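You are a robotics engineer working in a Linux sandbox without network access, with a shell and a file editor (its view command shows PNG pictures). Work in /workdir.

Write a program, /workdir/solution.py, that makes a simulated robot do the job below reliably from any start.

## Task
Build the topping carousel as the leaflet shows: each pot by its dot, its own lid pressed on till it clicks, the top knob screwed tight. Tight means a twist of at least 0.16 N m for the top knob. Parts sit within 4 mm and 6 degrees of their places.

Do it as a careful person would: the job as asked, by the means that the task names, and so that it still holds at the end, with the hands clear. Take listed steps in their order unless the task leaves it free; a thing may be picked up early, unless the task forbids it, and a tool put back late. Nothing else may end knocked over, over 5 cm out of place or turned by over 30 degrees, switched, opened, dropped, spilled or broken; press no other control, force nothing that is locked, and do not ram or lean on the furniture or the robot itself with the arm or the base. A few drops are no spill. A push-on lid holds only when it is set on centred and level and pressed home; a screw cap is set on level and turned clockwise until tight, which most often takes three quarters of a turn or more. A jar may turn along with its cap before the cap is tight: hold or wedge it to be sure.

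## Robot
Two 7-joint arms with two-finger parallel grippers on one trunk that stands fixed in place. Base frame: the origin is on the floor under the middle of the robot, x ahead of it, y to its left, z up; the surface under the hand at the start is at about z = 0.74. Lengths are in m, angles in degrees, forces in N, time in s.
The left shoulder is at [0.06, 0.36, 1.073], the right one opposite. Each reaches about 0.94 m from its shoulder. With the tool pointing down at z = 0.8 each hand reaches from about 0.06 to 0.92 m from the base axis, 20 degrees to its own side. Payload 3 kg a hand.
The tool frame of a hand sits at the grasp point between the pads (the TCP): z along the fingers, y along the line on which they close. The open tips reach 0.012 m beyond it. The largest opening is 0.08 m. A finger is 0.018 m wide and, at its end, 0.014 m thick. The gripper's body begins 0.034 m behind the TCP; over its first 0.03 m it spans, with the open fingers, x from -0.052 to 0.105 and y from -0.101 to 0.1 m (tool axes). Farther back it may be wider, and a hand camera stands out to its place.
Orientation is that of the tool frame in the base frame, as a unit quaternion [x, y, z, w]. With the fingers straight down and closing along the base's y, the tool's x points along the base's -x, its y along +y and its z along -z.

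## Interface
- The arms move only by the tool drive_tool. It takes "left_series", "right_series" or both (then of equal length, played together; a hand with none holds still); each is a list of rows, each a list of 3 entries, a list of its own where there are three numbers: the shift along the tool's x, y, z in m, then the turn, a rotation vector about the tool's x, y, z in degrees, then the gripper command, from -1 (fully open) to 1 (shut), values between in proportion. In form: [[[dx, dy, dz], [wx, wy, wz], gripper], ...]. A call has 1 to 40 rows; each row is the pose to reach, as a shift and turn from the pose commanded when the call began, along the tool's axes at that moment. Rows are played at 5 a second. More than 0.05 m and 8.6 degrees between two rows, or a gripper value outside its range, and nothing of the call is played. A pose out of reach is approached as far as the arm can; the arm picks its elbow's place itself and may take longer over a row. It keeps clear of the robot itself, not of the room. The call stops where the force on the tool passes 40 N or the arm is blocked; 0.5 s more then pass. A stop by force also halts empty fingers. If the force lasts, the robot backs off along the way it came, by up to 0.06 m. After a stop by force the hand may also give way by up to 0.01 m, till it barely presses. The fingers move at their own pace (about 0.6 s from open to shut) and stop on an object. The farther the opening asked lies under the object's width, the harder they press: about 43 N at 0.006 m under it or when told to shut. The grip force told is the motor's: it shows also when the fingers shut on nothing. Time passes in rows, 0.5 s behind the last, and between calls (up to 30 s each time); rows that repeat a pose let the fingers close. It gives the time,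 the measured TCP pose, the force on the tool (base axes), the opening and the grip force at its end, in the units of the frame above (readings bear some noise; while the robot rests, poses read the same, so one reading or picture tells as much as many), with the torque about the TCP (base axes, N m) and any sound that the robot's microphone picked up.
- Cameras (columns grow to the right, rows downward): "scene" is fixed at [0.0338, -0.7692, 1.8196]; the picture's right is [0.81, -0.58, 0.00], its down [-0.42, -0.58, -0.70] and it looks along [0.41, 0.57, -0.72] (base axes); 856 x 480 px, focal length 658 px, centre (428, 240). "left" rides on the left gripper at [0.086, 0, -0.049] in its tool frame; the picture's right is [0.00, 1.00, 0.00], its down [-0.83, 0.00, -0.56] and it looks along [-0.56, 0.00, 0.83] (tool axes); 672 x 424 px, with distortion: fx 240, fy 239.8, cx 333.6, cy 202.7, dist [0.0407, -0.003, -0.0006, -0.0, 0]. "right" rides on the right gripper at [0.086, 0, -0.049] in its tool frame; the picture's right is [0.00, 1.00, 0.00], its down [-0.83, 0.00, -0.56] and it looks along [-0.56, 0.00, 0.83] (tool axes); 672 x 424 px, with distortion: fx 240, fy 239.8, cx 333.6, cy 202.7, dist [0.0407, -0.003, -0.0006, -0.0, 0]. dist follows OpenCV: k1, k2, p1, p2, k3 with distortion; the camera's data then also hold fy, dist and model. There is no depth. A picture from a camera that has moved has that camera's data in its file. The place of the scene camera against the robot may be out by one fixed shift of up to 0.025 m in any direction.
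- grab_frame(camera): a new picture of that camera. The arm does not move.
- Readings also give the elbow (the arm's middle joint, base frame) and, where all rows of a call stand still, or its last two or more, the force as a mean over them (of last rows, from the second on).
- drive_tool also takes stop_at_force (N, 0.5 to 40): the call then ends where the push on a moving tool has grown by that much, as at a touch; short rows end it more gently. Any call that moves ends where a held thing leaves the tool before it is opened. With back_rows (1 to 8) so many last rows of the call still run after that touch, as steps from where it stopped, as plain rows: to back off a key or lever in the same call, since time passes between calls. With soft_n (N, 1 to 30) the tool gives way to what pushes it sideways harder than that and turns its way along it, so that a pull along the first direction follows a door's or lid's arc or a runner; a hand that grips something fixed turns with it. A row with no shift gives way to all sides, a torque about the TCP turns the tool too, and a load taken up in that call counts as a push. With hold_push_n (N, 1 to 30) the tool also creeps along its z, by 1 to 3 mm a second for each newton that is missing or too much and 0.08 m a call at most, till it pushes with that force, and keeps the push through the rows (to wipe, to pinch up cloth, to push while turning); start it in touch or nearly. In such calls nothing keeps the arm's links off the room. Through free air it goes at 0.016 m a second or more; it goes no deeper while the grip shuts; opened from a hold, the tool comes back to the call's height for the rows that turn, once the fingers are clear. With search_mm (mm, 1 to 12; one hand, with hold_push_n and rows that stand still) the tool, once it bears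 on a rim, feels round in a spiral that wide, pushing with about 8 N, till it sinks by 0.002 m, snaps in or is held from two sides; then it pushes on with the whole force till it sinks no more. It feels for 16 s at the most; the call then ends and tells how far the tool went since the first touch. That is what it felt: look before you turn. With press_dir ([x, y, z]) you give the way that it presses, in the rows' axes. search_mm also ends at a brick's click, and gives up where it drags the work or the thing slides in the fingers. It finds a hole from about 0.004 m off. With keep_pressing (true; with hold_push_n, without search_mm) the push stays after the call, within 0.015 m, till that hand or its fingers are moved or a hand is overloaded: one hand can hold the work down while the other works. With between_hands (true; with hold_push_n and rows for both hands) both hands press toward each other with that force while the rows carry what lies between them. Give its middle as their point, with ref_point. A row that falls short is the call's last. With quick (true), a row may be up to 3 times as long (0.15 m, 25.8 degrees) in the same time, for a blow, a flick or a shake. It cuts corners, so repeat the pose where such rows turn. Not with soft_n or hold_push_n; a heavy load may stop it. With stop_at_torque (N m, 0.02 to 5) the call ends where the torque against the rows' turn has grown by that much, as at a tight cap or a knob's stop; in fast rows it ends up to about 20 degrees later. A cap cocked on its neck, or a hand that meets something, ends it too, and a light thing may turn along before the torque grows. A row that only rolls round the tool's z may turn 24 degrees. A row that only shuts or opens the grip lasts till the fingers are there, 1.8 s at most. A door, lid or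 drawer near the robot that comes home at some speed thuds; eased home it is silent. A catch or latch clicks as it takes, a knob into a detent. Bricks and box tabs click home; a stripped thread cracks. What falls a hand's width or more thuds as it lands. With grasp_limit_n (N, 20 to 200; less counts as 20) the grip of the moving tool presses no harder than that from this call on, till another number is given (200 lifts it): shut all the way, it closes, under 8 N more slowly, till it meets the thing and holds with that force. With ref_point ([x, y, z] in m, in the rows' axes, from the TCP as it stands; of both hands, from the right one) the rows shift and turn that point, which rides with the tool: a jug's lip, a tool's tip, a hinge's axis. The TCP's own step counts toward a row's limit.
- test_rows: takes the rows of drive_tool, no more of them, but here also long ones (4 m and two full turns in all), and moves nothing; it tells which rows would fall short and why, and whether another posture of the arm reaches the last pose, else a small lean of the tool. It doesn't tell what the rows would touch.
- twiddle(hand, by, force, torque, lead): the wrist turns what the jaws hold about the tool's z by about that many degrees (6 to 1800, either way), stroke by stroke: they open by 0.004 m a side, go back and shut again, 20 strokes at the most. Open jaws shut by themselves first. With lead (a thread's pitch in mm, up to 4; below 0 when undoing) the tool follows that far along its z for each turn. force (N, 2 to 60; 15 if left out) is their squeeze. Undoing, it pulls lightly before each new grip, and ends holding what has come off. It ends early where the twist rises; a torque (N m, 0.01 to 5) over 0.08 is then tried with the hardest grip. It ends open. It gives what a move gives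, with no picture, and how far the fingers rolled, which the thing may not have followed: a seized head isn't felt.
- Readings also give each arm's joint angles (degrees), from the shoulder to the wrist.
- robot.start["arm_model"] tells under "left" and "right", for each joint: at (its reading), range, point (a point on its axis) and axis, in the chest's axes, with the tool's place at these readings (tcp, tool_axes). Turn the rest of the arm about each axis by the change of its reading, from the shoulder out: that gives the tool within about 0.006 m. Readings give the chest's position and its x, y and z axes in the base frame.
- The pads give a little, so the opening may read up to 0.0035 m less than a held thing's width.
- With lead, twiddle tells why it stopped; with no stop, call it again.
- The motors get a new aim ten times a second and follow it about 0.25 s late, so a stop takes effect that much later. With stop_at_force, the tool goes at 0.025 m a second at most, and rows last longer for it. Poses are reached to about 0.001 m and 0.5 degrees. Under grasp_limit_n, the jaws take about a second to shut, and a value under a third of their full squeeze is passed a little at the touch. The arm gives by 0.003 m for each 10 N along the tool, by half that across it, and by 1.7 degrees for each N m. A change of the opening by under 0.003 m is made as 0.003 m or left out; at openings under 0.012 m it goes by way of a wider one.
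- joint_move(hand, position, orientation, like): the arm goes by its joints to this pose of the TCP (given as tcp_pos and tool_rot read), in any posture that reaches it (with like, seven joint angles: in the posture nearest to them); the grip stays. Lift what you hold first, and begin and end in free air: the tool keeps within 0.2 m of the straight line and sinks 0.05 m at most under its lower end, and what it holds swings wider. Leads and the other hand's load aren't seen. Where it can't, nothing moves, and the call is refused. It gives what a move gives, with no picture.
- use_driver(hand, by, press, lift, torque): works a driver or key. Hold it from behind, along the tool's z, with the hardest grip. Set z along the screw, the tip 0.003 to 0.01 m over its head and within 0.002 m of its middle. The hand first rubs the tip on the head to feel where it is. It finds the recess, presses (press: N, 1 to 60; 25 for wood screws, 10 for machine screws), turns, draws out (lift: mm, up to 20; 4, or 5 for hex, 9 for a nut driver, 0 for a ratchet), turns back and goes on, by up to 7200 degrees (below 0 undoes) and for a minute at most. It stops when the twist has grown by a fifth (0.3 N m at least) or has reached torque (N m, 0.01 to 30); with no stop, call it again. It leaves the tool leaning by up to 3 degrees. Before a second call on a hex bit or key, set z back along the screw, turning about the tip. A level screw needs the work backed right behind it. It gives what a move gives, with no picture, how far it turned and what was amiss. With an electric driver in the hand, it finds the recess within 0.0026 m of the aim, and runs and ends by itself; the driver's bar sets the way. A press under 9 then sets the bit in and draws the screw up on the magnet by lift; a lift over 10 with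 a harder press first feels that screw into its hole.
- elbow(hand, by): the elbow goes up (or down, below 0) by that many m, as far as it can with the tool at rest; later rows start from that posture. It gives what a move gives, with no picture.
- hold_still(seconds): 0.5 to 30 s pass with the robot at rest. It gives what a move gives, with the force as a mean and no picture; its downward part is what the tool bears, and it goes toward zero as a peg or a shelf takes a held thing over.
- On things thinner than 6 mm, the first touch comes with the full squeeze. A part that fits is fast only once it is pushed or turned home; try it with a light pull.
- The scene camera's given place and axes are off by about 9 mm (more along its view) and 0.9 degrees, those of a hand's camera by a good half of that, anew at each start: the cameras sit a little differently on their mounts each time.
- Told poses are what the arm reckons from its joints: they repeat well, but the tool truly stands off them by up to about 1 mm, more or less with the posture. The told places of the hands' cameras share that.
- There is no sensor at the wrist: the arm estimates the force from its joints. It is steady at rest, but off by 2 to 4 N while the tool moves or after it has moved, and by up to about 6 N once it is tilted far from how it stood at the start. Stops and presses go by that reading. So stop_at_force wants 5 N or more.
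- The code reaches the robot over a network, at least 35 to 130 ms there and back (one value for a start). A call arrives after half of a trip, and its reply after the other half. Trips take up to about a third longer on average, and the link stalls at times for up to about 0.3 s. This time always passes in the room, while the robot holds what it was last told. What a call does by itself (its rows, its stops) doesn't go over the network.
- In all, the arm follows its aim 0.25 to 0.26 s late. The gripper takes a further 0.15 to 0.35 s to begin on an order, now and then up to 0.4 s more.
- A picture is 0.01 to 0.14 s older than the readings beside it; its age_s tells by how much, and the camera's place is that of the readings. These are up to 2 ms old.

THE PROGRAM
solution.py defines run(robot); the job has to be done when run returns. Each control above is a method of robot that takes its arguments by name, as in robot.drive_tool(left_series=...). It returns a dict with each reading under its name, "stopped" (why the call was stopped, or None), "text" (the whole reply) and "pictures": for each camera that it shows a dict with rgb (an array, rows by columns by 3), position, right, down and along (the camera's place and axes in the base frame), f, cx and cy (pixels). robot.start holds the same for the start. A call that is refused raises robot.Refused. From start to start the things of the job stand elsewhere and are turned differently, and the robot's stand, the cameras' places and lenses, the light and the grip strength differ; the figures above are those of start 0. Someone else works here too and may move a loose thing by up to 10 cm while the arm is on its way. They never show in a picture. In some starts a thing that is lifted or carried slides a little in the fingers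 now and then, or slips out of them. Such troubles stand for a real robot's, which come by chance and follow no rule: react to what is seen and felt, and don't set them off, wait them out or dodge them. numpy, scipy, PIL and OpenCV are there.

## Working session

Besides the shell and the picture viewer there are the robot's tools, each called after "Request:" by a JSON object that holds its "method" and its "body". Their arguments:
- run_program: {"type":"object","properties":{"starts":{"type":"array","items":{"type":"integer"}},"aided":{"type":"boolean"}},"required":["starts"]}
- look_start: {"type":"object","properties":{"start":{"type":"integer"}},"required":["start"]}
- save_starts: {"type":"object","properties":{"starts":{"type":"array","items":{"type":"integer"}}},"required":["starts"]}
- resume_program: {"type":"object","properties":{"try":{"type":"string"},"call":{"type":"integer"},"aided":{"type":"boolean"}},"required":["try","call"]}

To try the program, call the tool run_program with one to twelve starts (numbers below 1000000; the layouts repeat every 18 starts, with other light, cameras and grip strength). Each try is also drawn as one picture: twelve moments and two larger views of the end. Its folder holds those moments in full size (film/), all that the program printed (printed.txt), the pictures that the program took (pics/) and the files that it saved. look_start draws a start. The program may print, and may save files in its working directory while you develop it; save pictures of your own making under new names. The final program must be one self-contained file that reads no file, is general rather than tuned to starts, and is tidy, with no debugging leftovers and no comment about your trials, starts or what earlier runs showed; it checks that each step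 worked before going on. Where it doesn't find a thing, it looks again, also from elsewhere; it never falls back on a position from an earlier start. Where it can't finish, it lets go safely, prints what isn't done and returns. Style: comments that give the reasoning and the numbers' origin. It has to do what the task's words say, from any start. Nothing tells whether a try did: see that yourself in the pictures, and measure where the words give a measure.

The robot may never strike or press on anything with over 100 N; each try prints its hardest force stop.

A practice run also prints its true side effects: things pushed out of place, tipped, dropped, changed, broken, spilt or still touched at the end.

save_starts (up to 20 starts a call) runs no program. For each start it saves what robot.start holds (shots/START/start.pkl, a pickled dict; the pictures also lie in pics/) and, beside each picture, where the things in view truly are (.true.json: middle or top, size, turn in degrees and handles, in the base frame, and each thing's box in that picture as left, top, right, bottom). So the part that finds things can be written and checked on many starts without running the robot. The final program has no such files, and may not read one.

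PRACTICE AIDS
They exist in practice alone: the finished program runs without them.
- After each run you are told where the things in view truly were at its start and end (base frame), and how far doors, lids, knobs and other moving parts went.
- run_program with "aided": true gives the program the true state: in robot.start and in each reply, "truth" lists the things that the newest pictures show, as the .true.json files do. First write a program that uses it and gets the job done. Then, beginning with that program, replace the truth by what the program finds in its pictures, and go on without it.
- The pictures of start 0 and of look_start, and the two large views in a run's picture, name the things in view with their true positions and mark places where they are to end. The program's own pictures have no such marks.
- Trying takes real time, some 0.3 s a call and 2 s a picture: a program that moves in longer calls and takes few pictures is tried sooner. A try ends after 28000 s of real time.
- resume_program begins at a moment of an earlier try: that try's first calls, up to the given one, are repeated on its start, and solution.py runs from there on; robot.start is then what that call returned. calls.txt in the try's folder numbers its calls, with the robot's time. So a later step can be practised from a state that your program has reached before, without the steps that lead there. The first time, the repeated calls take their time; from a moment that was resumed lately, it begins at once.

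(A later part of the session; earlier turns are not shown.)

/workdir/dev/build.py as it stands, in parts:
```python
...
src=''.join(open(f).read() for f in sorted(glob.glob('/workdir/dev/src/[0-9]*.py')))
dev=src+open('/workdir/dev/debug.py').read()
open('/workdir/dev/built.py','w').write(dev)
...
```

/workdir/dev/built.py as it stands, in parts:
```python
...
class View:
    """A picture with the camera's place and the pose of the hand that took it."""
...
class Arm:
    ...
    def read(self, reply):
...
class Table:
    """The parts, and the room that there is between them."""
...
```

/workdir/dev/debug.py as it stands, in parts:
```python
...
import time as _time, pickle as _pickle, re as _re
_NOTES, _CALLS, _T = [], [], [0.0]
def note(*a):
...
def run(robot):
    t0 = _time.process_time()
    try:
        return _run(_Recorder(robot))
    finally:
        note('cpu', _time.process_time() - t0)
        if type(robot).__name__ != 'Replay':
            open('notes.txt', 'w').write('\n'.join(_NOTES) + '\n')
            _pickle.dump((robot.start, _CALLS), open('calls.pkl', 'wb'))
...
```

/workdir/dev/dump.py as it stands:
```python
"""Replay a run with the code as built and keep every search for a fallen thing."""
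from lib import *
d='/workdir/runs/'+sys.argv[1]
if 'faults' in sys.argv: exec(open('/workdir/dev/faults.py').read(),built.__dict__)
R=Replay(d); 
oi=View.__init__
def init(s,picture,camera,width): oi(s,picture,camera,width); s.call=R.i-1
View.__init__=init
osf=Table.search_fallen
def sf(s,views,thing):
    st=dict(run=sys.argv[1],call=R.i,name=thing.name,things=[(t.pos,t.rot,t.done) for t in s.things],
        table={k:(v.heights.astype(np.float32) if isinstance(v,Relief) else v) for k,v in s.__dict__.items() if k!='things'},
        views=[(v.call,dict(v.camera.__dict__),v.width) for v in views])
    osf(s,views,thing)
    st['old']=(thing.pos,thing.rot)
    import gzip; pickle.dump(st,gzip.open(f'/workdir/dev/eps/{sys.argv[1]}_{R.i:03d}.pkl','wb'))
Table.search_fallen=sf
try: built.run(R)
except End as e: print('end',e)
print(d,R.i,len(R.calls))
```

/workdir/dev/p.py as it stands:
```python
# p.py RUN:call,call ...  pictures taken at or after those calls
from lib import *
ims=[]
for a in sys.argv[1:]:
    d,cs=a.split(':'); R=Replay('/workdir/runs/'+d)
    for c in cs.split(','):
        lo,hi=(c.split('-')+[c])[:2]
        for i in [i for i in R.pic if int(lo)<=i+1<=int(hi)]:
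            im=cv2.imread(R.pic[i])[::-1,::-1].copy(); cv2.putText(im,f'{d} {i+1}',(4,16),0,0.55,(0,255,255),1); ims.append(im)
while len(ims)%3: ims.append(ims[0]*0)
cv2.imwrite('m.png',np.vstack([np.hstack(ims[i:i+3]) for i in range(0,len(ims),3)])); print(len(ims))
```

Request:
{"method": "run_program", "body": {"starts": [18,19,20,21,22,23], "aided": true}}

```text
start 18: the program ran to its end; ended at 934 s after 336 calls; force stops 0; side effects: none; picture: runs/027_start18/film.png
truly, at the start (base frame, m): marble foot middle [0.622, 0.129, 0.829], turned 70.0 degrees; bearing ring middle [0.766, 0.548, 0.75], turned -90.0 degrees; turntable middle [0.606, 0.408, 0.764], turned -90.0 degrees; salsa pot middle [0.603, -0.144, 0.765], turned -90.0 degrees; sour cream pot middle [0.747, -0.064, 0.765], turned 23.0 degrees; guacamole pot middle [0.521, -0.062, 0.765], turned -90.0 degrees; cheese dip pot middle [0.685, -0.144, 0.765], turned -90.0 degrees; pickled onion pot middle [0.602, -0.049, 0.765], turned 31.0 degrees; sweet corn pot middle [0.521, -0.144, 0.765], turned -90.0 degrees; spacer column middle [0.406, 0.632, 0.77], turned -39.0 degrees; bottle tier middle [0.773, 0.39, 0.759], turned -90.0 degrees; red sauce bottle middle [0.833, 0.039, 0.785], turned -138.0 degrees; green sauce bottle middle [0.934, -0.163, 0.785], turned -77.0 degrees; red lid middle [0.589, -0.446, 0.747], turned -128.0 degrees; white lid middle [0.603, -0.226, 0.751], turned -90.0 degrees; green lid middle [0.738, -0.401, 0.747], turned -67.0 degrees
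truly, at the end (base frame, m): marble foot middle [0.622, 0.129, 0.829], turned 70.0 degrees; turntable middle [0.622, 0.13, 0.796], turned -90.0 degrees; sour cream pot middle [0.697, 0.087, 0.802], turned 21.0 degrees; guacamole pot middle [0.697, 0.172, 0.802], turned -91.0 degrees; pickled onion pot middle [0.548, 0.173, 0.802], turned 111.0 degrees; sweet corn pot middle [0.548, 0.087, 0.802], turned -29.0 degrees; bottle tier middle [0.622, 0.129, 0.89], turned -89.0 degrees; red sauce bottle middle [0.622, 0.183, 0.925], turned -158.0 degrees; green sauce bottle middle [0.623, 0.074, 0.925], turned -7.0 degrees; red lid middle [0.622, 0.044, 0.82], turned -129.0 degrees; white lid middle [0.697, 0.087, 0.82], turned -88.0 degrees; green lid middle [0.697, 0.172, 0.82], turned -3.0 degrees; orange lid middle [0.622, 0.216, 0.82], turned -37.0 degrees; purple lid middle [0.548, 0.173, 0.82], turned -87.0 degrees; yellow lid middle [0.548, 0.087, 0.82], turned -110.0 degrees; top knob middle [0.622, 0.129, 0.921], turned -78.0 degrees
The carousel is built.

start 19: the program ran to its end; ended at 1291 s after 593 calls; force stops 0; side effects: none; picture: runs/027_start19/film.png
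truly, at the start (base frame, m): marble foot middle [0.68, 0.301, 0.829], turned -93.0 degrees; bearing ring middle [0.658, 0.8, 0.746], turned 101.0 degrees; turntable middle [0.656, 0.558, 0.764], turned -90.0 degrees; salsa pot middle [0.653, 0.006, 0.765], turned -90.0 degrees; sour cream pot middle [0.735, 0.088, 0.765], turned -90.0 degrees; guacamole pot middle [0.571, 0.088, 0.765], turned -90.0 degrees; cheese dip pot middle [0.735, 0.006, 0.765], turned -90.0 degrees; pickled onion pot middle [0.642, 0.089, 0.765], turned -168.0 degrees; sweet corn pot middle [0.571, 0.006, 0.765], turned -90.0 degrees; spacer column middle [0.842, 0.797, 0.77], turned 137.0 degrees; bottle tier middle [0.823, 0.54, 0.759], turned -90.0 degrees; red sauce bottle middle [0.805, 0.065, 0.789], turned 134.0 degrees; green sauce bottle middle [0.619, -0.255, 0.785], turned 40.0 degrees; red lid middle [0.571, -0.158, 0.751], turned -90.0 degrees; white lid middle [0.653, -0.076, 0.751], turned -90.0 degrees; green lid middle [0.794, -0.251, 0.747], turned 154.0 degrees
truly, at the end (base frame, m): marble foot middle [0.68, 0.301, 0.829], turned -93.0 degrees; turntable middle [0.681, 0.302, 0.796], turned -81.0 degrees; salsa pot middle [0.693, 0.215, 0.802], turned -89.0 degrees; sour cream pot middle [0.761, 0.271, 0.802], turned -20.0 degrees; guacamole pot middle [0.749, 0.356, 0.802], turned -80.0 degrees; cheese dip pot middle [0.667, 0.388, 0.802], turned 149.0 degrees; pickled onion pot middle [0.598, 0.333, 0.802], turned -159.0 degrees; sweet corn pot middle [0.613, 0.247, 0.802], turned -95.0 degrees; spacer column middle [0.842, 0.797, 0.77], turned 137.0 degrees; bottle tier middle [0.823, 0.54, 0.759], turned -90.0 degrees; red sauce bottle middle [0.805, 0.065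, 0.789], turned 134.0 degrees; green sauce bottle middle [0.619, -0.255, 0.785], turned 40.0 degrees; red lid middle [0.571, -0.158, 0.751], turned -90.0 degrees; white lid middle [0.653, -0.076, 0.751], turned -90.0 degrees; green lid middle [0.794, -0.251, 0.747], turned 154.0 degrees; orange lid middle [0.562, -0.077, 0.751], turned -67.0 degrees
yellow lid: something has been moved
yellow lid: it did not go into its seat
yellow lid: it did not go into its seat
yellow lid: it did not go into its seat
yellow lid: it did not go into its seat
yellow lid: it did not go into its seat
yellow lid: it did not go into its seat
yellow lid: it did not go into its seat
Not done: yellow lid, purple lid, orange lid, green lid, white lid, red lid, spacer, tier, knob, green bottle, red bottle

start 20: the program ran to its end; ended at 998 s after 351 calls; force stops 0; side effects: none; picture: runs/027_start20/film.png
truly, at the start (base frame, m): marble foot middle [0.647, 0.12, 0.829], turned -76.0 degrees; bearing ring middle [0.766, 0.661, 0.746], turned 144.0 degrees; turntable middle [0.606, 0.408, 0.764], turned -90.0 degrees; salsa pot middle [0.603, -0.144, 0.765], turned -90.0 degrees; sour cream pot middle [0.685, -0.062, 0.765], turned -90.0 degrees; guacamole pot middle [0.349, -0.012, 0.761], turned 93.0 degrees; cheese dip pot middle [0.685, -0.144, 0.765], turned -90.0 degrees; pickled onion pot middle [0.603, -0.062, 0.765], turned -90.0 degrees; sweet corn pot middle [0.521, -0.144, 0.765], turned -90.0 degrees; spacer column middle [0.33, 0.249, 0.77], turned 54.0 degrees; bottle tier middle [0.773, 0.39, 0.759], turned -90.0 degrees; red sauce bottle middle [0.855, 0.055, 0.785], turned 113.0 degrees; green sauce bottle middle [0.901, -0.033,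 0.785], turned -45.0 degrees; red lid middle [0.446, -0.426, 0.747], turned -71.0 degrees; white lid middle [0.603, -0.226, 0.751], turned -90.0 degrees; green lid middle [0.743, -0.314, 0.751], turned -120.0 degrees
truly, at the end (base frame, m): marble foot middle [0.647, 0.12, 0.829], turned -76.0 degrees; turntable middle [0.647, 0.12, 0.796], turned -92.0 degrees; salsa pot middle [0.644, 0.034, 0.802], turned -91.0 degrees; sour cream pot middle [0.721, 0.075, 0.802], turned -92.0 degrees; guacamole pot middle [0.724, 0.161, 0.802], turned 91.0 degrees; pickled onion pot middle [0.575, 0.166, 0.802], turned -80.0 degrees; sweet corn pot middle [0.572, 0.08, 0.802], turned -32.0 degrees; bottle tier middle [0.648, 0.12, 0.89], turned -92.0 degrees; red sauce bottle middle [0.649, 0.174, 0.925], turned 83.0 degrees; green sauce bottle middle [0.646, 0.066, 0.925], turned 6.0 degrees; red lid middle [0.644, 0.034, 0.82], turned -39.0 degrees; white lid middle [0.721, 0.075, 0.82], turned -90.0 degrees; green lid middle [0.724, 0.161, 0.82], turned -38.0 degrees; orange lid middle [0.65, 0.206, 0.82], turned -48.0 degrees; purple lid middle [0.575, 0.166, 0.82], turned -88.0 degrees; yellow lid middle [0.572, 0.08, 0.82], turned -120.0 degrees
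red lid: something has been moved
The carousel is built.

start 21: the program ran to its end; ended at 1056 s after 369 calls; force stops 0; side effects: none; picture: runs/027_start21/film.png
truly, at the start (base frame, m): marble foot middle [0.622, 0.141, 0.829], turned -159.0 degrees; bearing ring middle [0.546, 0.661, 0.746], turned -24.0 degrees; turntable middle [0.606, 0.408, 0.764], turned -90.0 degrees; salsa pot middle [0.603, -0.144, 0.765], turned -90.0 degrees; sour cream pot middle [0.685, -0.046, 0.765], turned -27.0 degrees; guacamole pot middle [0.405, -0.107, 0.761], turned 116.0 degrees; cheese dip pot middle [0.685, -0.144, 0.765], turned -90.0 degrees; pickled onion pot middle [0.595, -0.053, 0.765], turned -107.0 degrees; sweet corn pot middle [0.521, -0.144, 0.765], turned -90.0 degrees; bottle tier middle [0.773, 0.39, 0.759], turned -90.0 degrees; red sauce bottle middle [0.779, -0.328, 0.789], turned -128.0 degrees; green sauce bottle middle [0.89, 0.042, 0.785], turned -79.0 degrees; red lid middle [0.521, -0.308, 0.751], turned -90.0 degrees; white lid middle [0.603, -0.226, 0.751], turned -90.0 degrees; green lid middle [0.685, -0.308, 0.751], turned -90.0 degrees; orange lid middle [0.521, -0.226, 0.751], turned -90.0 degrees
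truly, at the end (base frame, m): marble foot middle [0.622, 0.14, 0.829], turned -159.0 degrees; turntable middle [0.622, 0.141, 0.796], turned -90.0 degrees; salsa pot middle [0.621, 0.054, 0.802], turned -91.0 degrees; cheese dip pot middle [0.622, 0.227, 0.802], turned -129.0 degrees; sweet corn pot middle [0.548, 0.098, 0.802], turned -29.0 degrees; spacer column middle [0.622, 0.14, 0.846], turned 85.0 degrees; bottle tier middle [0.622, 0.14, 0.89], turned -92.0 degrees; red sauce bottle middle [0.625, 0.194, 0.925], turned -124.0 degrees; green sauce bottle middle [0.62, 0.086, 0.925], turned -49.0 degrees; red lid middle [0.621, 0.054, 0.82], turned -93.0 degrees; white lid middle [0.697, 0.098, 0.82], turned -87.0 degrees; green lid middle [0.697, 0.184, 0.82], turned -18.0 degrees; orange lid middle [0.622, 0.227, 0.82], turned -163.0 degrees; purple lid middle [0.548, 0.184, 0.82], turned -86.0 degrees; yellow lid middle [0.548, 0.098, 0.82], turned -95.0 degrees; top knob middle [0.622, 0.14, 0.921], turned -33.0 degrees
turntable: it slipped out of the fingers
orange lid: something has been moved
red lid: it slipped out of the fingers
The carousel is built.

start 22: the program ran to its end; ended at 980 s after 341 calls; force stops 0; side effects: none; picture: runs/027_start22/film.png
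truly, at the start (base frame, m): marble foot middle [0.632, -0.001, 0.829], turned -91.0 degrees; bearing ring middle [0.571, 0.583, 0.746], turned -179.0 degrees; turntable middle [0.594, 0.288, 0.764], turned -87.0 degrees; salsa pot middle [0.603, -0.244, 0.765], turned -90.0 degrees; sour cream pot middle [0.71, -0.168, 0.765], turned -86.0 degrees; guacamole pot middle [0.521, -0.162, 0.765], turned -90.0 degrees; cheese dip pot middle [0.685, -0.244, 0.765], turned -90.0 degrees; pickled onion pot middle [0.603, -0.162, 0.765], turned -90.0 degrees; sweet corn pot middle [0.438, -0.185, 0.761], turned -77.0 degrees; spacer column middle [0.707, 0.597, 0.77], turned -87.0 degrees; bottle tier middle [0.762, 0.279, 0.759], turned -87.0 degrees; red sauce bottle middle [0.926, -0.226, 0.785], turned 46.0 degrees; green sauce bottle middle [0.916, -0.147, 0.785], turned 89.0 degrees; red lid middle [0.539, -0.514, 0.747], turned -56.0 degrees; white lid middle [0.603, -0.326, 0.751], turned -90.0 degrees; green lid middle [0.658, -0.507, 0.747], turned 161.0 degrees
truly, at the end (base frame, m): marble foot middle [0.632, -0.001, 0.829], turned -91.0 degrees; turntable middle [0.631, -0.001, 0.796], turned -86.0 degrees; salsa pot middle [0.638, -0.087, 0.802], turned -90.0 degrees; sour cream pot middle [0.709, -0.038, 0.802], turned -85.0 degrees; guacamole pot middle [0.702, 0.048, 0.802], turned -19.0 degrees; cheese dip pot middle [0.625, 0.085, 0.802], turned -88.0 degrees; pickled onion pot middle [0.554, 0.037, 0.802], turned -8.0 degrees; sweet corn pot middle [0.56, -0.049, 0.802], turned -15.0 degrees; spacer column middle [0.631, 0.0, 0.846], turned -87.0 degrees; bottle tier middle [0.632, 0.0, 0.89], turned -86.0 degrees; red sauce bottle middle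 [0.629, 0.054, 0.925], turned 26.0 degrees; green sauce bottle middle [0.635, -0.055, 0.925], turned 149.0 degrees; red lid middle [0.638, -0.087, 0.82], turned -56.0 degrees; white lid middle [0.709, -0.038, 0.82], turned -87.0 degrees; green lid middle [0.702, 0.048, 0.82], turned -155.0 degrees; orange lid middle [0.625, 0.085, 0.82], turned -73.0 degrees
yellow pot: something has been moved
The carousel is built.

start 23: the program ran to its end; ended at 935 s after 336 calls; force stops 0; side effects: none; picture: runs/027_start23/film.png
truly, at the start (base frame, m): marble foot middle [0.613, 0.324, 0.829], turned 160.0 degrees; bearing ring middle [0.715, 0.875, 0.746], turned 90.0 degrees; turntable middle [0.606, 0.608, 0.764], turned -90.0 degrees; salsa pot middle [0.603, 0.056, 0.765], turned -90.0 degrees; sour cream pot middle [0.704, 0.128, 0.765], turned 105.0 degrees; guacamole pot middle [0.411, 0.139, 0.761], turned -154.0 degrees; cheese dip pot middle [0.685, 0.056, 0.765], turned -90.0 degrees; pickled onion pot middle [0.59, 0.153, 0.765], turned -67.0 degrees; sweet corn pot middle [0.521, 0.056, 0.765], turned -90.0 degrees; spacer column middle [0.536, 0.847, 0.77], turned -41.0 degrees; bottle tier middle [0.773, 0.59, 0.759], turned -90.0 degrees; red sauce bottle middle [0.78, 0.228, 0.785], turned 65.0 degrees; green sauce bottle middle [0.867, 0.039, 0.785], turned 170.0 degrees; red lid middle [0.554, -0.223, 0.747], turned -92.0 degrees; white lid middle [0.603, -0.026, 0.751], turned -90.0 degrees; green lid middle [0.685, -0.108, 0.751], turned -90.0 degrees
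truly, at the end (base frame, m): turntable middle [0.613, 0.324, 0.796], turned -95.0 degrees; sour cream pot middle [0.684, 0.275, 0.802], turned 102.0 degrees; guacamole pot middle [0.691, 0.361, 0.802], turned -158.0 degrees; pickled onion pot middle [0.542, 0.374, 0.802], turned -12.0 degrees; sweet corn pot middle [0.535, 0.288, 0.802], turned -96.0 degrees; bottle tier middle [0.613, 0.324, 0.89], turned -97.0 degrees; red sauce bottle middle [0.62, 0.377, 0.925], turned 65.0 degrees; green sauce bottle middle [0.607, 0.27, 0.925], turned -150.0 degrees; red lid middle [0.606, 0.239, 0.82], turned -51.0 degrees; white lid middle [0.684, 0.275, 0.82], turned -90.0 degrees; green lid middle [0.691, 0.361, 0.82], turned -131.0 degrees; orange lid middle [0.62, 0.41, 0.82], turned -41.0 degrees; purple lid middle [0.542, 0.374, 0.82], turned -93.0 degrees; yellow lid middle [0.535, 0.288, 0.82], turned -114.0 degrees; top knob middle [0.613, 0.324, 0.921], turned 23.0 degrees
The carousel is built.
```

```bash
cd /workdir; grep -n "=====\|TROUBLE\|SEATED\|grip \|seat " runs/027_start19/notes.txt | cut -c1-170 | head -80
```

```text
30: 19   33.9 seat right [0.0009 2.5762 3.865 ] [ 0.2901  0.2642 -0.1126] [0.63 0.4  0.59 0.61 0.   0.59 0.67]
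59: 36   72.0 seat left [-2.5031 -4.6309 -0.6571] [-0.3355  0.2514 -0.0611] [0.81 0.84 0.82 0.8  0.87 0.81 0.85]
225: 36   72.0 seat left [-2.4786 -4.605  -0.9884] [-0.3451  0.2444 -0.0687]
226: 36   72.0 seat right [-0.8915  4.3255  0.807 ] [ 0.4185  0.372  -0.0971]
227: 36   72.0 ===== ring 
228: 36   72.0 grip ring (0.0, 'left', -120.0, -40.0, 0.0, -120.0)
248: 51  127.1 SEATED ring [-0.   0.5 -2.3] tilt 0.0 turn 0.0
249: 51  127.1 ===== turntable 
250: 51  127.1 grip turntable (0.0, 'left', -130.0, -40.0, 0.0, -130.0)
270: 66  159.7 SEATED turntable [ 0.   0.  -0.2] tilt 0.0 turn 0.0
271: 66  159.7 ===== yellow pot 
272: 66  159.7 grip yellow pot (0.52, 'left', 40.0, 0.0, 0.0, 40.0)
293: 80  190.0 SEATED yellow pot [ 1.1  0.1 -1.8] tilt 0.5 turn 0.0
294: 80  190.0 ===== purple pot 
295: 80  190.0 grip purple pot (0.49, 'left', -30.0, 0.0, 0.0, -30.0)
315: 93  215.4 SEATED purple pot [ 1.  -0.6 -0.6] tilt 1.3 turn 0.0
316: 93  215.4 ===== orange pot 
317: 93  215.4 grip orange pot (0.81, 'left', 40.0, 0.0, 0.0, -90.0)
337:106  245.9 SEATED orange pot [ 0.4 -0.4 -0.7] tilt 0.4 turn 0.0
338:106  245.9 ===== green pot 
339:106  245.9 grip green pot (0.49, 'left', -150.0, 0.0, 0.0, -150.0)
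360:120  275.4 SEATED green pot [ 0.1  0.3 -0.7] tilt 0.2 turn 0.0
361:120  275.4 ===== white pot 
362:120  275.4 grip white pot (2.4, 'left', -150.0, -15.0, 0.0, -90.0)
382:133  301.0 SEATED white pot [ 0.2  0.6 -1.2] tilt 0.8 turn 0.0
383:133  301.0 ===== red pot 
384:133  301.0 grip red pot (2.32, 'left', 40.0, 0.0, 0.0, 30.0)
404:146  328.4 SEATED red pot [ 0.8  0.2 -0.4] tilt 1.8 turn 0.0
405:146  328.4 ===== yellow lid 
406:146  328.4 grip yellow lid (3.02, 'left', -60.0, 0.0, 0.0, 20.0)
413:151  338.2 TROUBLE yellow lid something has been moved
416:153  342.2 ===== yellow lid find
463:161  363.0 SEATED yellow lid [ 132.  -418.1  -54.8] tilt 178.7 turn 0.0
464:161  363.0 ===== yellow lid 
482:174  413.8 ===== yellow lid find
523:181  429.1 SEATED yellow lid [-185.4 -421.4  -43.9] tilt 94.8 turn 0.0
524:181  429.1 ===== yellow lid 
538:191  466.1 ===== yellow lid find
584:199  490.8 SEATED yellow lid [-188.1 -420.3  -57.8] tilt 179.3 turn 0.0
585:199  490.8 ===== yellow lid 
602:211  541.2 ===== yellow lid find
645:219  566.1 SEATED yellow lid [-183.4 -399.4  -45. ] tilt 91.3 turn 0.0
646:219  566.1 ===== yellow lid 
665:233  613.9 ===== yellow lid 
666:233  613.9 grip yellow lid (0.51, 'left', 20.0, 0.0, 0.0, 20.0)
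710:270  683.0 TROUBLE yellow lid it did not go into its seat
720:278  699.8 ===== foot find
732:285  717.2 ===== yellow lid 
733:285  717.2 grip yellow lid (0.84, 'left', -110.0, 0.0, 0.0, 30.0)
774:320  775.2 TROUBLE yellow lid it did not go into its seat
784:328  792.9 ===== foot find
795:335  807.1 ===== yellow lid 
796:335  807.1 grip yellow lid (0.97, 'left', -160.0, 0.0, 0.0, 30.0)
838:371  868.8 TROUBLE yellow lid it did not go into its seat
848:379  886.5 ===== foot find
859:386  900.9 ===== yellow lid 
860:386  900.9 grip yellow lid (0.99, 'left', -10.0, 0.0, 0.0, 30.0)
901:421  959.3 TROUBLE yellow lid it did not go into its seat
911:429  976.5 ===== foot find
922:436  991.1 ===== yellow lid 
923:436  991.1 grip yellow lid (1.09, 'left', -210.0, 0.0, 0.0, 30.0)
965:472 1056.5 TROUBLE yellow lid it did not go into its seat
975:480 1074.9 ===== foot find
988:488 1095.8 ===== yellow lid 
989:488 1095.8 grip yellow lid (1.64, 'left', -30.0, 0.0, 0.0, 30.0)
1034:526 1161.6 TROUBLE yellow lid it did not go into its seat
1044:534 1178.8 ===== foot find
1055:541 1193.2 ===== yellow lid 
1056:541 1193.2 grip yellow lid (1.77, 'left', -80.0, 0.0, 0.0, 30.0)
1097:576 1250.5 TROUBLE yellow lid it did not go into its seat
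1107:584 1269.1 ===== foot find
```

View /workdir/runs/027_start19/film.png

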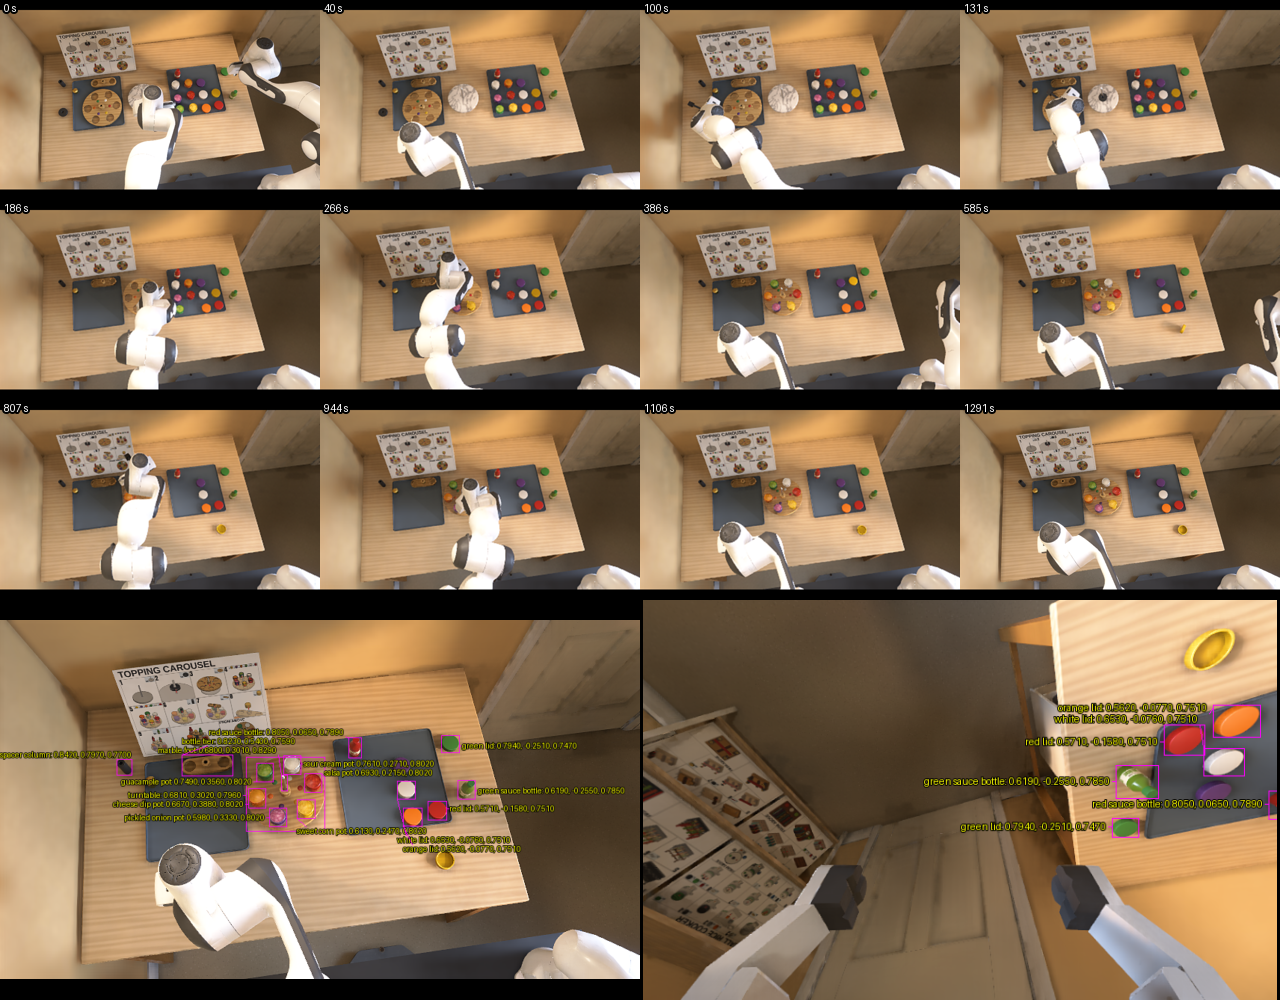

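```bash
cd /workdir/dev; sed -n 405,470p ../runs/027_start19/notes.txt | cut -c1-200; python3 p.py 027_start19:150-161,175-181,192-199
```

```text
146  328.4 ===== yellow lid 
146  328.4 grip yellow lid (3.02, 'left', -60.0, 0.0, 0.0, 20.0)
146  328.4 route left cost 0.70 top 0.899 low 0.839 aside 0.00 n 14
147  330.7     mv l goal [0.6773 0.2142 0.899 ] 30/-0 err [-0.2 -0.1 -0.8] F [ 0.6 -1.7  0.3] w 0.0663 j [ 19  27  -6 108   4  45  41]  
148  334.9     mv l goal [ 0.6528 -0.1567  0.835 ] -60/0 err [-0.6  0.   0.7] F [ 0.1 -2.2  0.9] w 0.0703 j [ 34  64  13  54 -13  64 -14]  
149  334.9 confirm yellow lid [ 0.6528 -0.1569  0.743 ] [-0.1 -0.2 -1. ] yaw 0.0 tilt 0.0 e 0.74 c 0.88
150  338.2     mv l goal [ 0.6528 -0.1569  0.781 ] -60/-0 err [-1.1  0.2  0.4] F [ 0.6 -2.2  0.4] w 0.0703 j [ 35  70  12  51 -13  60 -14] stop_at_f=7 
151  338.2 confirm yellow lid [ 0.6529 -0.1553  0.7438] [ 0.1  1.6 -0.2] yaw 0.0 tilt 0.0 e 0.06 c 0.00
151  338.2 TROUBLE yellow lid something has been moved
152  339.8     mv l goal [ 0.6526 -0.1569  0.7811] -60/-0 err [-0.9  0.2  0.4] F [ 0.6 -2.2  0.3] w 0.08 j [ 35  70  12  51 -13  60 -14]  
153  342.2     mv l goal [ 0.6525 -0.1569  0.96  ] -60/-0 err [-0.6  0.3 -0.3] F [ 0.4 -2.3  0.6] w 0.08 j [ 34  55  13  50 -11  75 -15]  
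153  342.2 ===== yellow lid find
153  342.2 find yellow lid
153  342.2 route left cost 1.34 top 1.150 low 0.971 aside 0.00 n 19
154  347.8     mv l goal [0.33 0.47 1.15] 0/0 err [ 0.4  1.2 -1.7] F [ 1.2 -2.   0.5] w 0.08 j [ -6 -51 -12 149 -10  81 -12]  
155  349.1 straighten left [-22.8, -49.9, 0.4, 149.5, 0.4, 80.5, -22.8]
155  349.1 route right cost 0.90 top 1.150 low 1.021 aside 0.00 n 14
156  353.6     mv r goal [ 0.5942 -0.1463  1.0098] -11/-10 err [-0.5  0.4  0.6] F [-1.1  1.   1.4] w 0.08 j [-11  15  34 110  -3  66  35]  
157  353.6 route right cost 0.26 top 1.014 low 1.010 aside 0.04 n 14
158  358.3     mv r goal [ 0.6461 -0.1948  1.014 ] 79/-15 err [-0.3  0.1  0.2] F [-1.5  1.5  0.1] w 0.08 j [-18  23  42 102 -29  72 -44]  
159  358.3 route right cost 0.26 top 1.014 low 1.014 aside 0.05 n 14
160  363.0     mv r goal [ 0.6906 -0.1636  1.014 ] 169/-15 err [-0.7  0.8  0.1] F [-2.3 -0.7  0.7] w 0.08 j [ -31   27   56  107  -40   50 -125]  
161  363.0   trial yellow lid [ 0.736 -0.158  0.744] e 0.88 c 0.96
161  363.0   trial yellow lid [ 0.728 -0.158  0.744] e 0.47 c 0.91
161  363.0   trial yellow lid [ 0.741 -0.15   0.744] e 0.40 c 0.87
161  363.0   trial yellow lid [ 0.744 -0.156  0.744] e 0.52 c 0.90
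161  363.0   trial yellow lid [ 0.732 -0.158  0.744] e 0.78 c 0.96
161  363.0   trial yellow lid [ 0.734 -0.17   0.744] e 0.34 c 0.80
161  363.0   trial yellow lid [ 0.618 -0.261  0.74 ] e 0.23 c 0.08
161  363.0   trial yellow lid [ 0.586 -0.224  0.74 ] e 0.27 c 0.00
161  363.0 found yellow lid [ 0.7365 -0.1575  0.7432] 1.816e-16 0.8587
161  363.0   trial yellow lid [ 0.7365 -0.1575  0.7432] tilt 0 e 0.87 c 0.96 m 0.591
161  363.0   trial yellow lid [ 0.7388 -0.1555  0.7455] tilt 28 e 0.85 c 0.96 m 0.525
161  363.0   trial yellow lid [ 0.7364 -0.1577  0.7581] tilt 178 e 0.86 c 0.96 m 0.607
161  363.0   trial yellow lid [ 0.7335 -0.1598  0.7591] tilt 154 e 0.82 c 0.96 m 0.588
161  363.0   trial yellow lid [ 0.7365 -0.1574  0.7431] tilt 1 e 0.88 c 0.96 m 0.538
161  363.0   trial yellow lid [ 0.7365 -0.1575  0.7432] tilt 0 e 0.87 c 0.96 m 0.538
161  363.0   trial yellow lid [ 0.7365 -0.1574  0.7431] tilt 1 e 0.87 c 0.96 m 0.537
161  363.0   trial yellow lid [ 0.739  -0.1558  0.7454] tilt 27 e 0.86 c 0.96 m 0.544
161  363.0   trial yellow lid [ 0.7365 -0.1576  0.7432] tilt 1 e 0.87 c 0.96 m 0.541
161  363.0   trial yellow lid [ 0.7366 -0.1573  0.7429] tilt 1 e 0.88 c 0.96 m 0.538
161  363.0   trial yellow lid [ 0.7364 -0.1576  0.7579] tilt 179 e 0.86 c 0.96 m 0.608
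161  363.0   trial yellow lid [ 0.7366 -0.1575  0.743 ] tilt 1 e 0.88 c 0.96 m 0.541
161  363.0   trial yellow lid [ 0.7364 -0.1577  0.758 ] tilt 178 e 0.86 c 0.96 m 0.607
161  363.0   trial yellow lid [ 0.7392 -0.1557  0.7449] tilt 28 e 0.86 c 0.96 m 0.545
161  363.0   trial yellow lid [ 0.7389 -0.1554  0.7449] tilt 28 e 0.86 c 0.96 m 0.543
161  363.0   trial yellow lid [ 0.7366 -0.1574  0.7429] tilt 1 e 0.88 c 0.96 m 0.541
161  363.0   trial yellow lid [ 0.7366 -0.1573  0.7429] tilt 1 e 0.88 c 0.96 m 0.540
161  363.0   trial yellow lid [ 0.7402 -0.1588  0.7445] tilt 146 e 0.64 c 0.92 m 0.453
161  363.0   trial yellow lid [ 0.7401 -0.1588  0.7445] tilt 147 e 0.64 c 0.93 m 0.454
161  363.0   trial yellow lid [ 0.7366 -0.1576  0.743 ] tilt 1 e 0.88 c 0.96 m 0.542
161  363.0   trial yellow lid [ 0.7449 -0.1721  0.7424] tilt 40 e 0.38 c 0.94 m 0.243
161  363.0   trial yellow lid [ 0.7364 -0.1576  0.758 ] tilt 179 e 0.86 c 0.96 m 0.609
161  363.0   trial yellow lid [ 0.7476 -0.1616  0.7319] tilt 33 e 0.68 c 0.96 m 0.431
161  363.0   trial yellow lid [ 0.7365 -0.1576  0.7431] tilt 1 e 0.87 c 0.96 m 0.541
161  363.0   trial yellow lid [ 0.7364 -0.1576  0.758 ] tilt 179 e 0.86 c 0.96 m 0.608
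161  363.0   trial yellow lid [0.6118 0.2491 0.8089] tilt 1 e 0.35 c 0.71 m 0.125
161  363.0 fallen yellow lid [ 0.7364 -0.1576  0.758 ] [ 0.0153  0.0158 -0.9998] tilt 179 m 0.609
161  363.0 SEATED yellow lid [ 132.  -418.1  -54.8] tilt 178.7 turn 0.0
161  363.0 ===== yellow lid 
161  363.0 stand up yellow lid right (np.float64(65.97170401917143), 22, 0, None) -68 (array([ 0.42, -0.16,  0.74]), np.float64(75.97170401917143)) 6.923
161  363.0 route right cost 1.02 top 1.150 low 1.019 aside 0.00 n 29
162  385.6     mv r goal [ 0.4072 -0.4672  1.1257] 20/-3 err [-0.6  0.3 -0.2] F [-0.2  1.4 -0.1] w 0.08 j [-58 -42  34 142  20  78 -57]  
163  388.0     mv r goal [ 0.33 -0.55  1.15] -20/0 err [-0.4  0.2  0.4] F [0.2 1.1 1. ] w 0.08 j [-72 -48  27 144  20  82 -36]  
164  389.8 straighten right [-34.3, -42.0, -0.5, 145.0, -0.5, 77.1, -14.7]
164  389.8 route right cost 1.06 top 1.150 low 0.858 aside 0.00 n 16
12
```

View /workdir/dev/m.png

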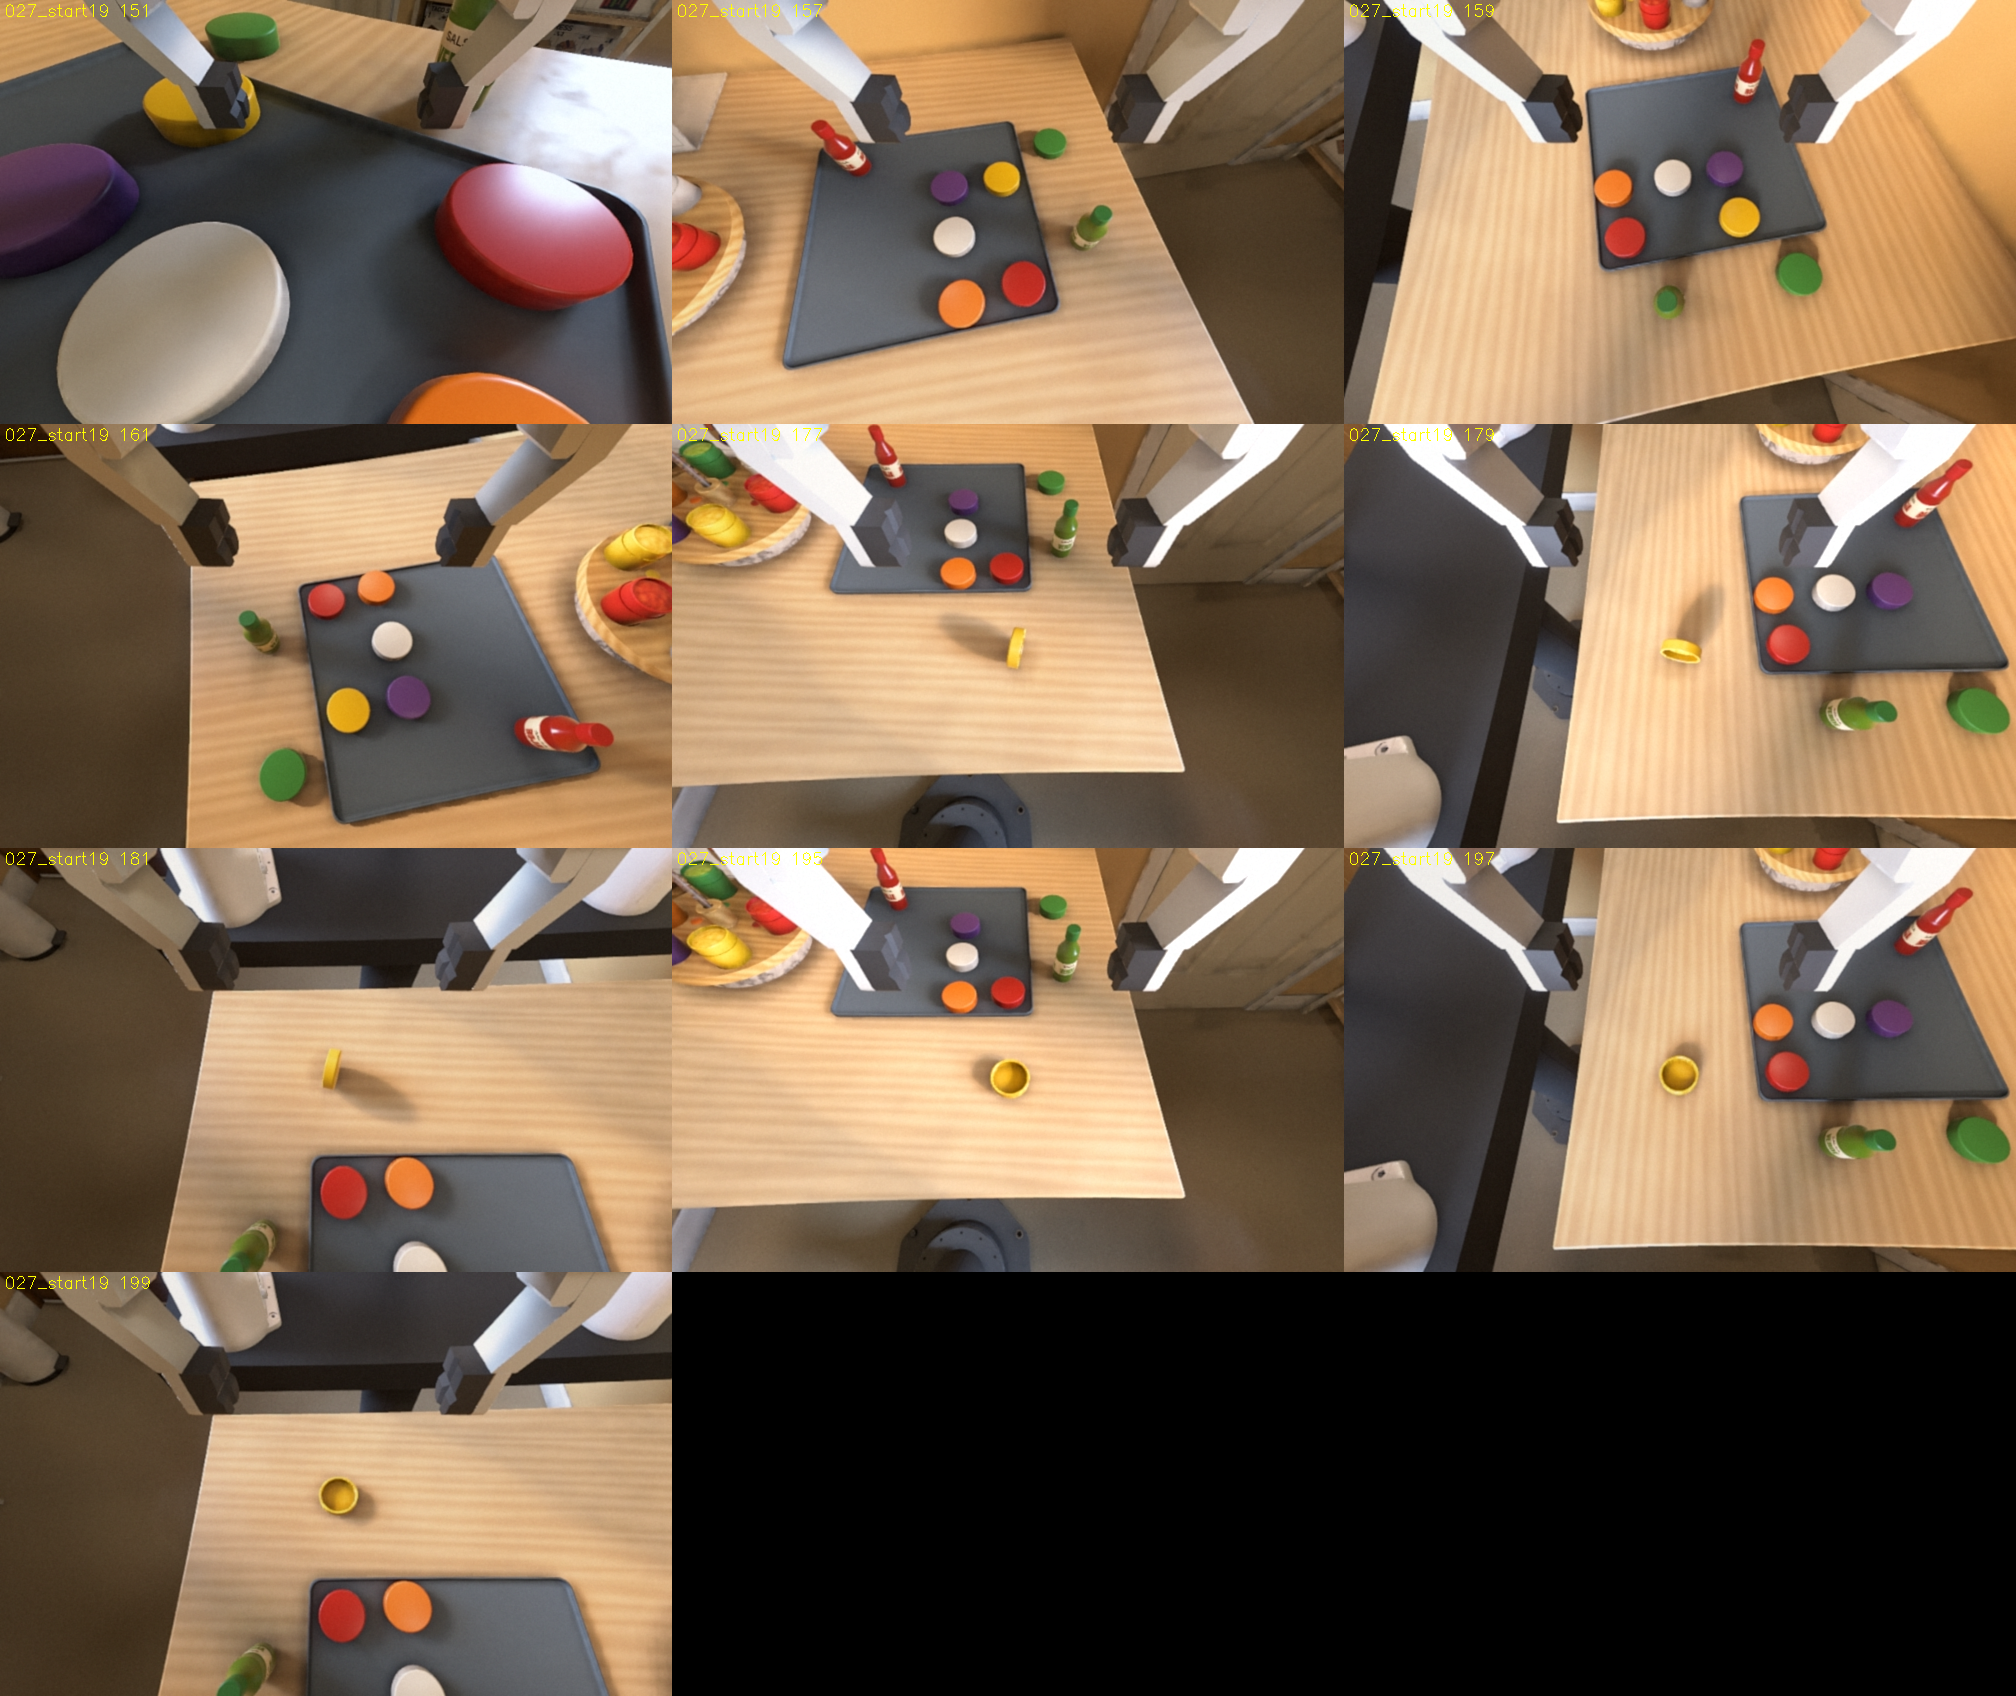

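```bash
cd /workdir/dev; cat >> debug.py <<'E'
_view_init = View.__init__
def _view_numbered(s, picture, camera, width):
    _view_init(s, picture, camera, width); s.call = len(_CALLS) - 1
View.__init__ = _view_numbered
_search_fallen = Table.search_fallen
def _search_kept(s, views, thing):
    import gzip, os
    st = dict(call=len(_CALLS), name=thing.name, things=[(t.pos, t.rot, t.done) for t in s.things],
              table={k: (v.heights.astype(np.float32) if isinstance(v, Relief) else v) for k, v in s.__dict__.items() if k != 'things'},
              views=[(v.call, dict(v.camera.__dict__), v.width) for v in views])
    _search_fallen(s, views, thing)
    st['old'] = (thing.pos, thing.rot)
    if _LIVE:
        _pickle.dump(st, gzip.open('ep_%03d.pkl' % len(_CALLS), 'wb'))
Table.search_fallen = _search_kept
E
python3 - <<'E'
s=open('debug.py').read()
s=s.replace("_NOTES, _CALLS, _T = [], [], [0.0]","_NOTES, _CALLS, _T, _LIVE = [], [], [0.0], []")
s=s.replace("    t0 = _time.process_time()\n","    t0 = _time.process_time()\n    _LIVE[:] = [1] * (type(robot).__name__ != 'Replay')\n")
open('debug.py','w').write(s)
E
cp debug.py /tmp/debug_new.py
time python3 dump.py 027_start19; ls eps | grep 027; grep -c . ../runs/027_start*/notes.txt; grep -h "twiddle" ../runs/027*/notes.txt | cut -c1-200
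```

```text
yellow lid: something has been moved
yellow lid: it did not go into its seat
yellow lid: it did not go into its seat
yellow lid: it did not go into its seat
yellow lid: it did not go into its seat
yellow lid: it did not go into its seat
yellow lid: it did not go into its seat
yellow lid: it did not go into its seat
Not done: yellow lid, purple lid, orange lid, green lid, white lid, red lid, spacer, tier, knob, green bottle, red bottle
/workdir/runs/027_start19 593 593
027_start19_161.pkl
027_start19_181.pkl
027_start19_199.pkl
027_start19_219.pkl
../runs/027_start18/notes.txt:720
../runs/027_start19/notes.txt:1121
../runs/027_start20/notes.txt:775
../runs/027_start21/notes.txt:884
../runs/027_start22/notes.txt:761
../runs/027_start23/notes.txt:718
294  721.3 twiddle [0.6227 0.13   0.9283] 0.0481 720 None None [-0.04, 0.03, -0.14] : 6
295  773.1 twiddle [0.6221 0.1296 0.9252] 0.0481 720 None None [-0.01, 0.08, 0.18] : 6
296  833.5 twiddle [0.6225 0.1298 0.9229] 0.0484 676 the twist at the wrist rose to the torque asked for None [0.07, -0.09, 0.0] : 7|stopped: the twist at the wrist rose to the torque asked for
297  846.9 twiddle [0.6223 0.1298 0.9232] 0.0481 16 the twist at the wrist rose to the torque asked for None [-0.04, 0.08, -0.03] : 2|stopped: the twist at the wrist rose to the torque asked for
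313  783.3 twiddle [0.6472 0.1201 0.9285] 0.0486 720 None None [0.15, -0.04, 0.05] : 6
314  836.8 twiddle [0.6478 0.1205 0.9257] 0.0485 720 None None [0.04, -0.08, 0.15] : 6
315  890.4 twiddle [0.6477 0.1203 0.9239] 0.0491 720 None None [0.02, 0.13, 0.08] : 6
316  903.4 twiddle [0.6476 0.1202 0.924 ] 0.0482 2 the twist at the wrist rose to the torque asked for None [-0.01, 0.03, -0.05] : 2|stopped: the twist at the wrist rose to the torque asked for
317  916.4 twiddle [0.6475 0.1202 0.924 ] 0.0484 2 the twist at the wrist rose to the torque asked for None [0.02, 0.03, 0.09] : 2|stopped: the twist at the wrist rose to the torque asked for
332  852.0 twiddle [0.6232 0.1412 0.9272] 0.0484 720 None None [-0.03, -0.14, 0.06] : 6
333  904.3 twiddle [0.6225 0.1401 0.9239] 0.0484 720 None None [-0.15, 0.03, 0.07] : 6
334  956.2 twiddle [0.6229 0.1405 0.9215] 0.0484 720 None None [0.0, 0.1, 0.06] : 6
335  968.5 twiddle [0.6226 0.1407 0.9217] 0.0484 2 the twist at the wrist rose to the torque asked for None [-0.1, 0.12, 0.16] : 2|stopped: the twist at the wrist rose to the torque asked for
336  982.9 twiddle [0.6225 0.1407 0.9214] 0.048 22 the twist at the wrist rose to the torque asked for None [-0.16, -0.16, 0.03] : 2|stopped: the twist at the wrist rose to the torque asked for
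304  757.0 twiddle [ 0.6314 -0.0014  0.9274] 0.0484 720 None None [0.03, 0.09, 0.03] : 6
305  810.5 twiddle [ 0.6316 -0.0011  0.9254] 0.0484 720 None None [-0.05, 0.19, 0.08] : 6
306  864.4 twiddle [ 0.6317 -0.001   0.9231] 0.0488 720 None None [0.18, -0.08, -0.1] : 6
307  878.5 twiddle [ 0.6321 -0.0006  0.9236] 0.0492 17 the twist at the wrist rose to the torque asked for None [0.23, 0.08, 0.05] : 2|stopped: the twist at the wrist rose to the torque asked for
308  895.2 twiddle [ 0.6321 -0.0006  0.924 ] 0.048 48 the twist at the wrist rose to the torque asked for None [-0.16, 0.04, 0.06] : 2|stopped: the twist at the wrist rose to the torque asked for
296  731.9 twiddle [0.613  0.3241 0.9288] 0.0484 720 None None [0.01, -0.18, 0.1] : 5
297  785.9 twiddle [0.6136 0.325  0.9257] 0.0484 720 None None [0.05, -0.25, 0.1] : 5
298  848.3 twiddle [0.6133 0.3247 0.9242] 0.0484 673 the twist at the wrist rose to the torque asked for None [0.04, -0.16, 0.09] : 6|stopped: the twist at the wrist rose to the torque asked for
299  862.6 twiddle [0.6132 0.3248 0.9243] 0.0484 17 the twist at the wrist rose to the torque asked for None [0.14, -0.15, 0.06] : 2|stopped: the twist at the wrist rose to the torque asked for
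real	1m33.775s
user	1m33.601s
sys	0m1.228s
```

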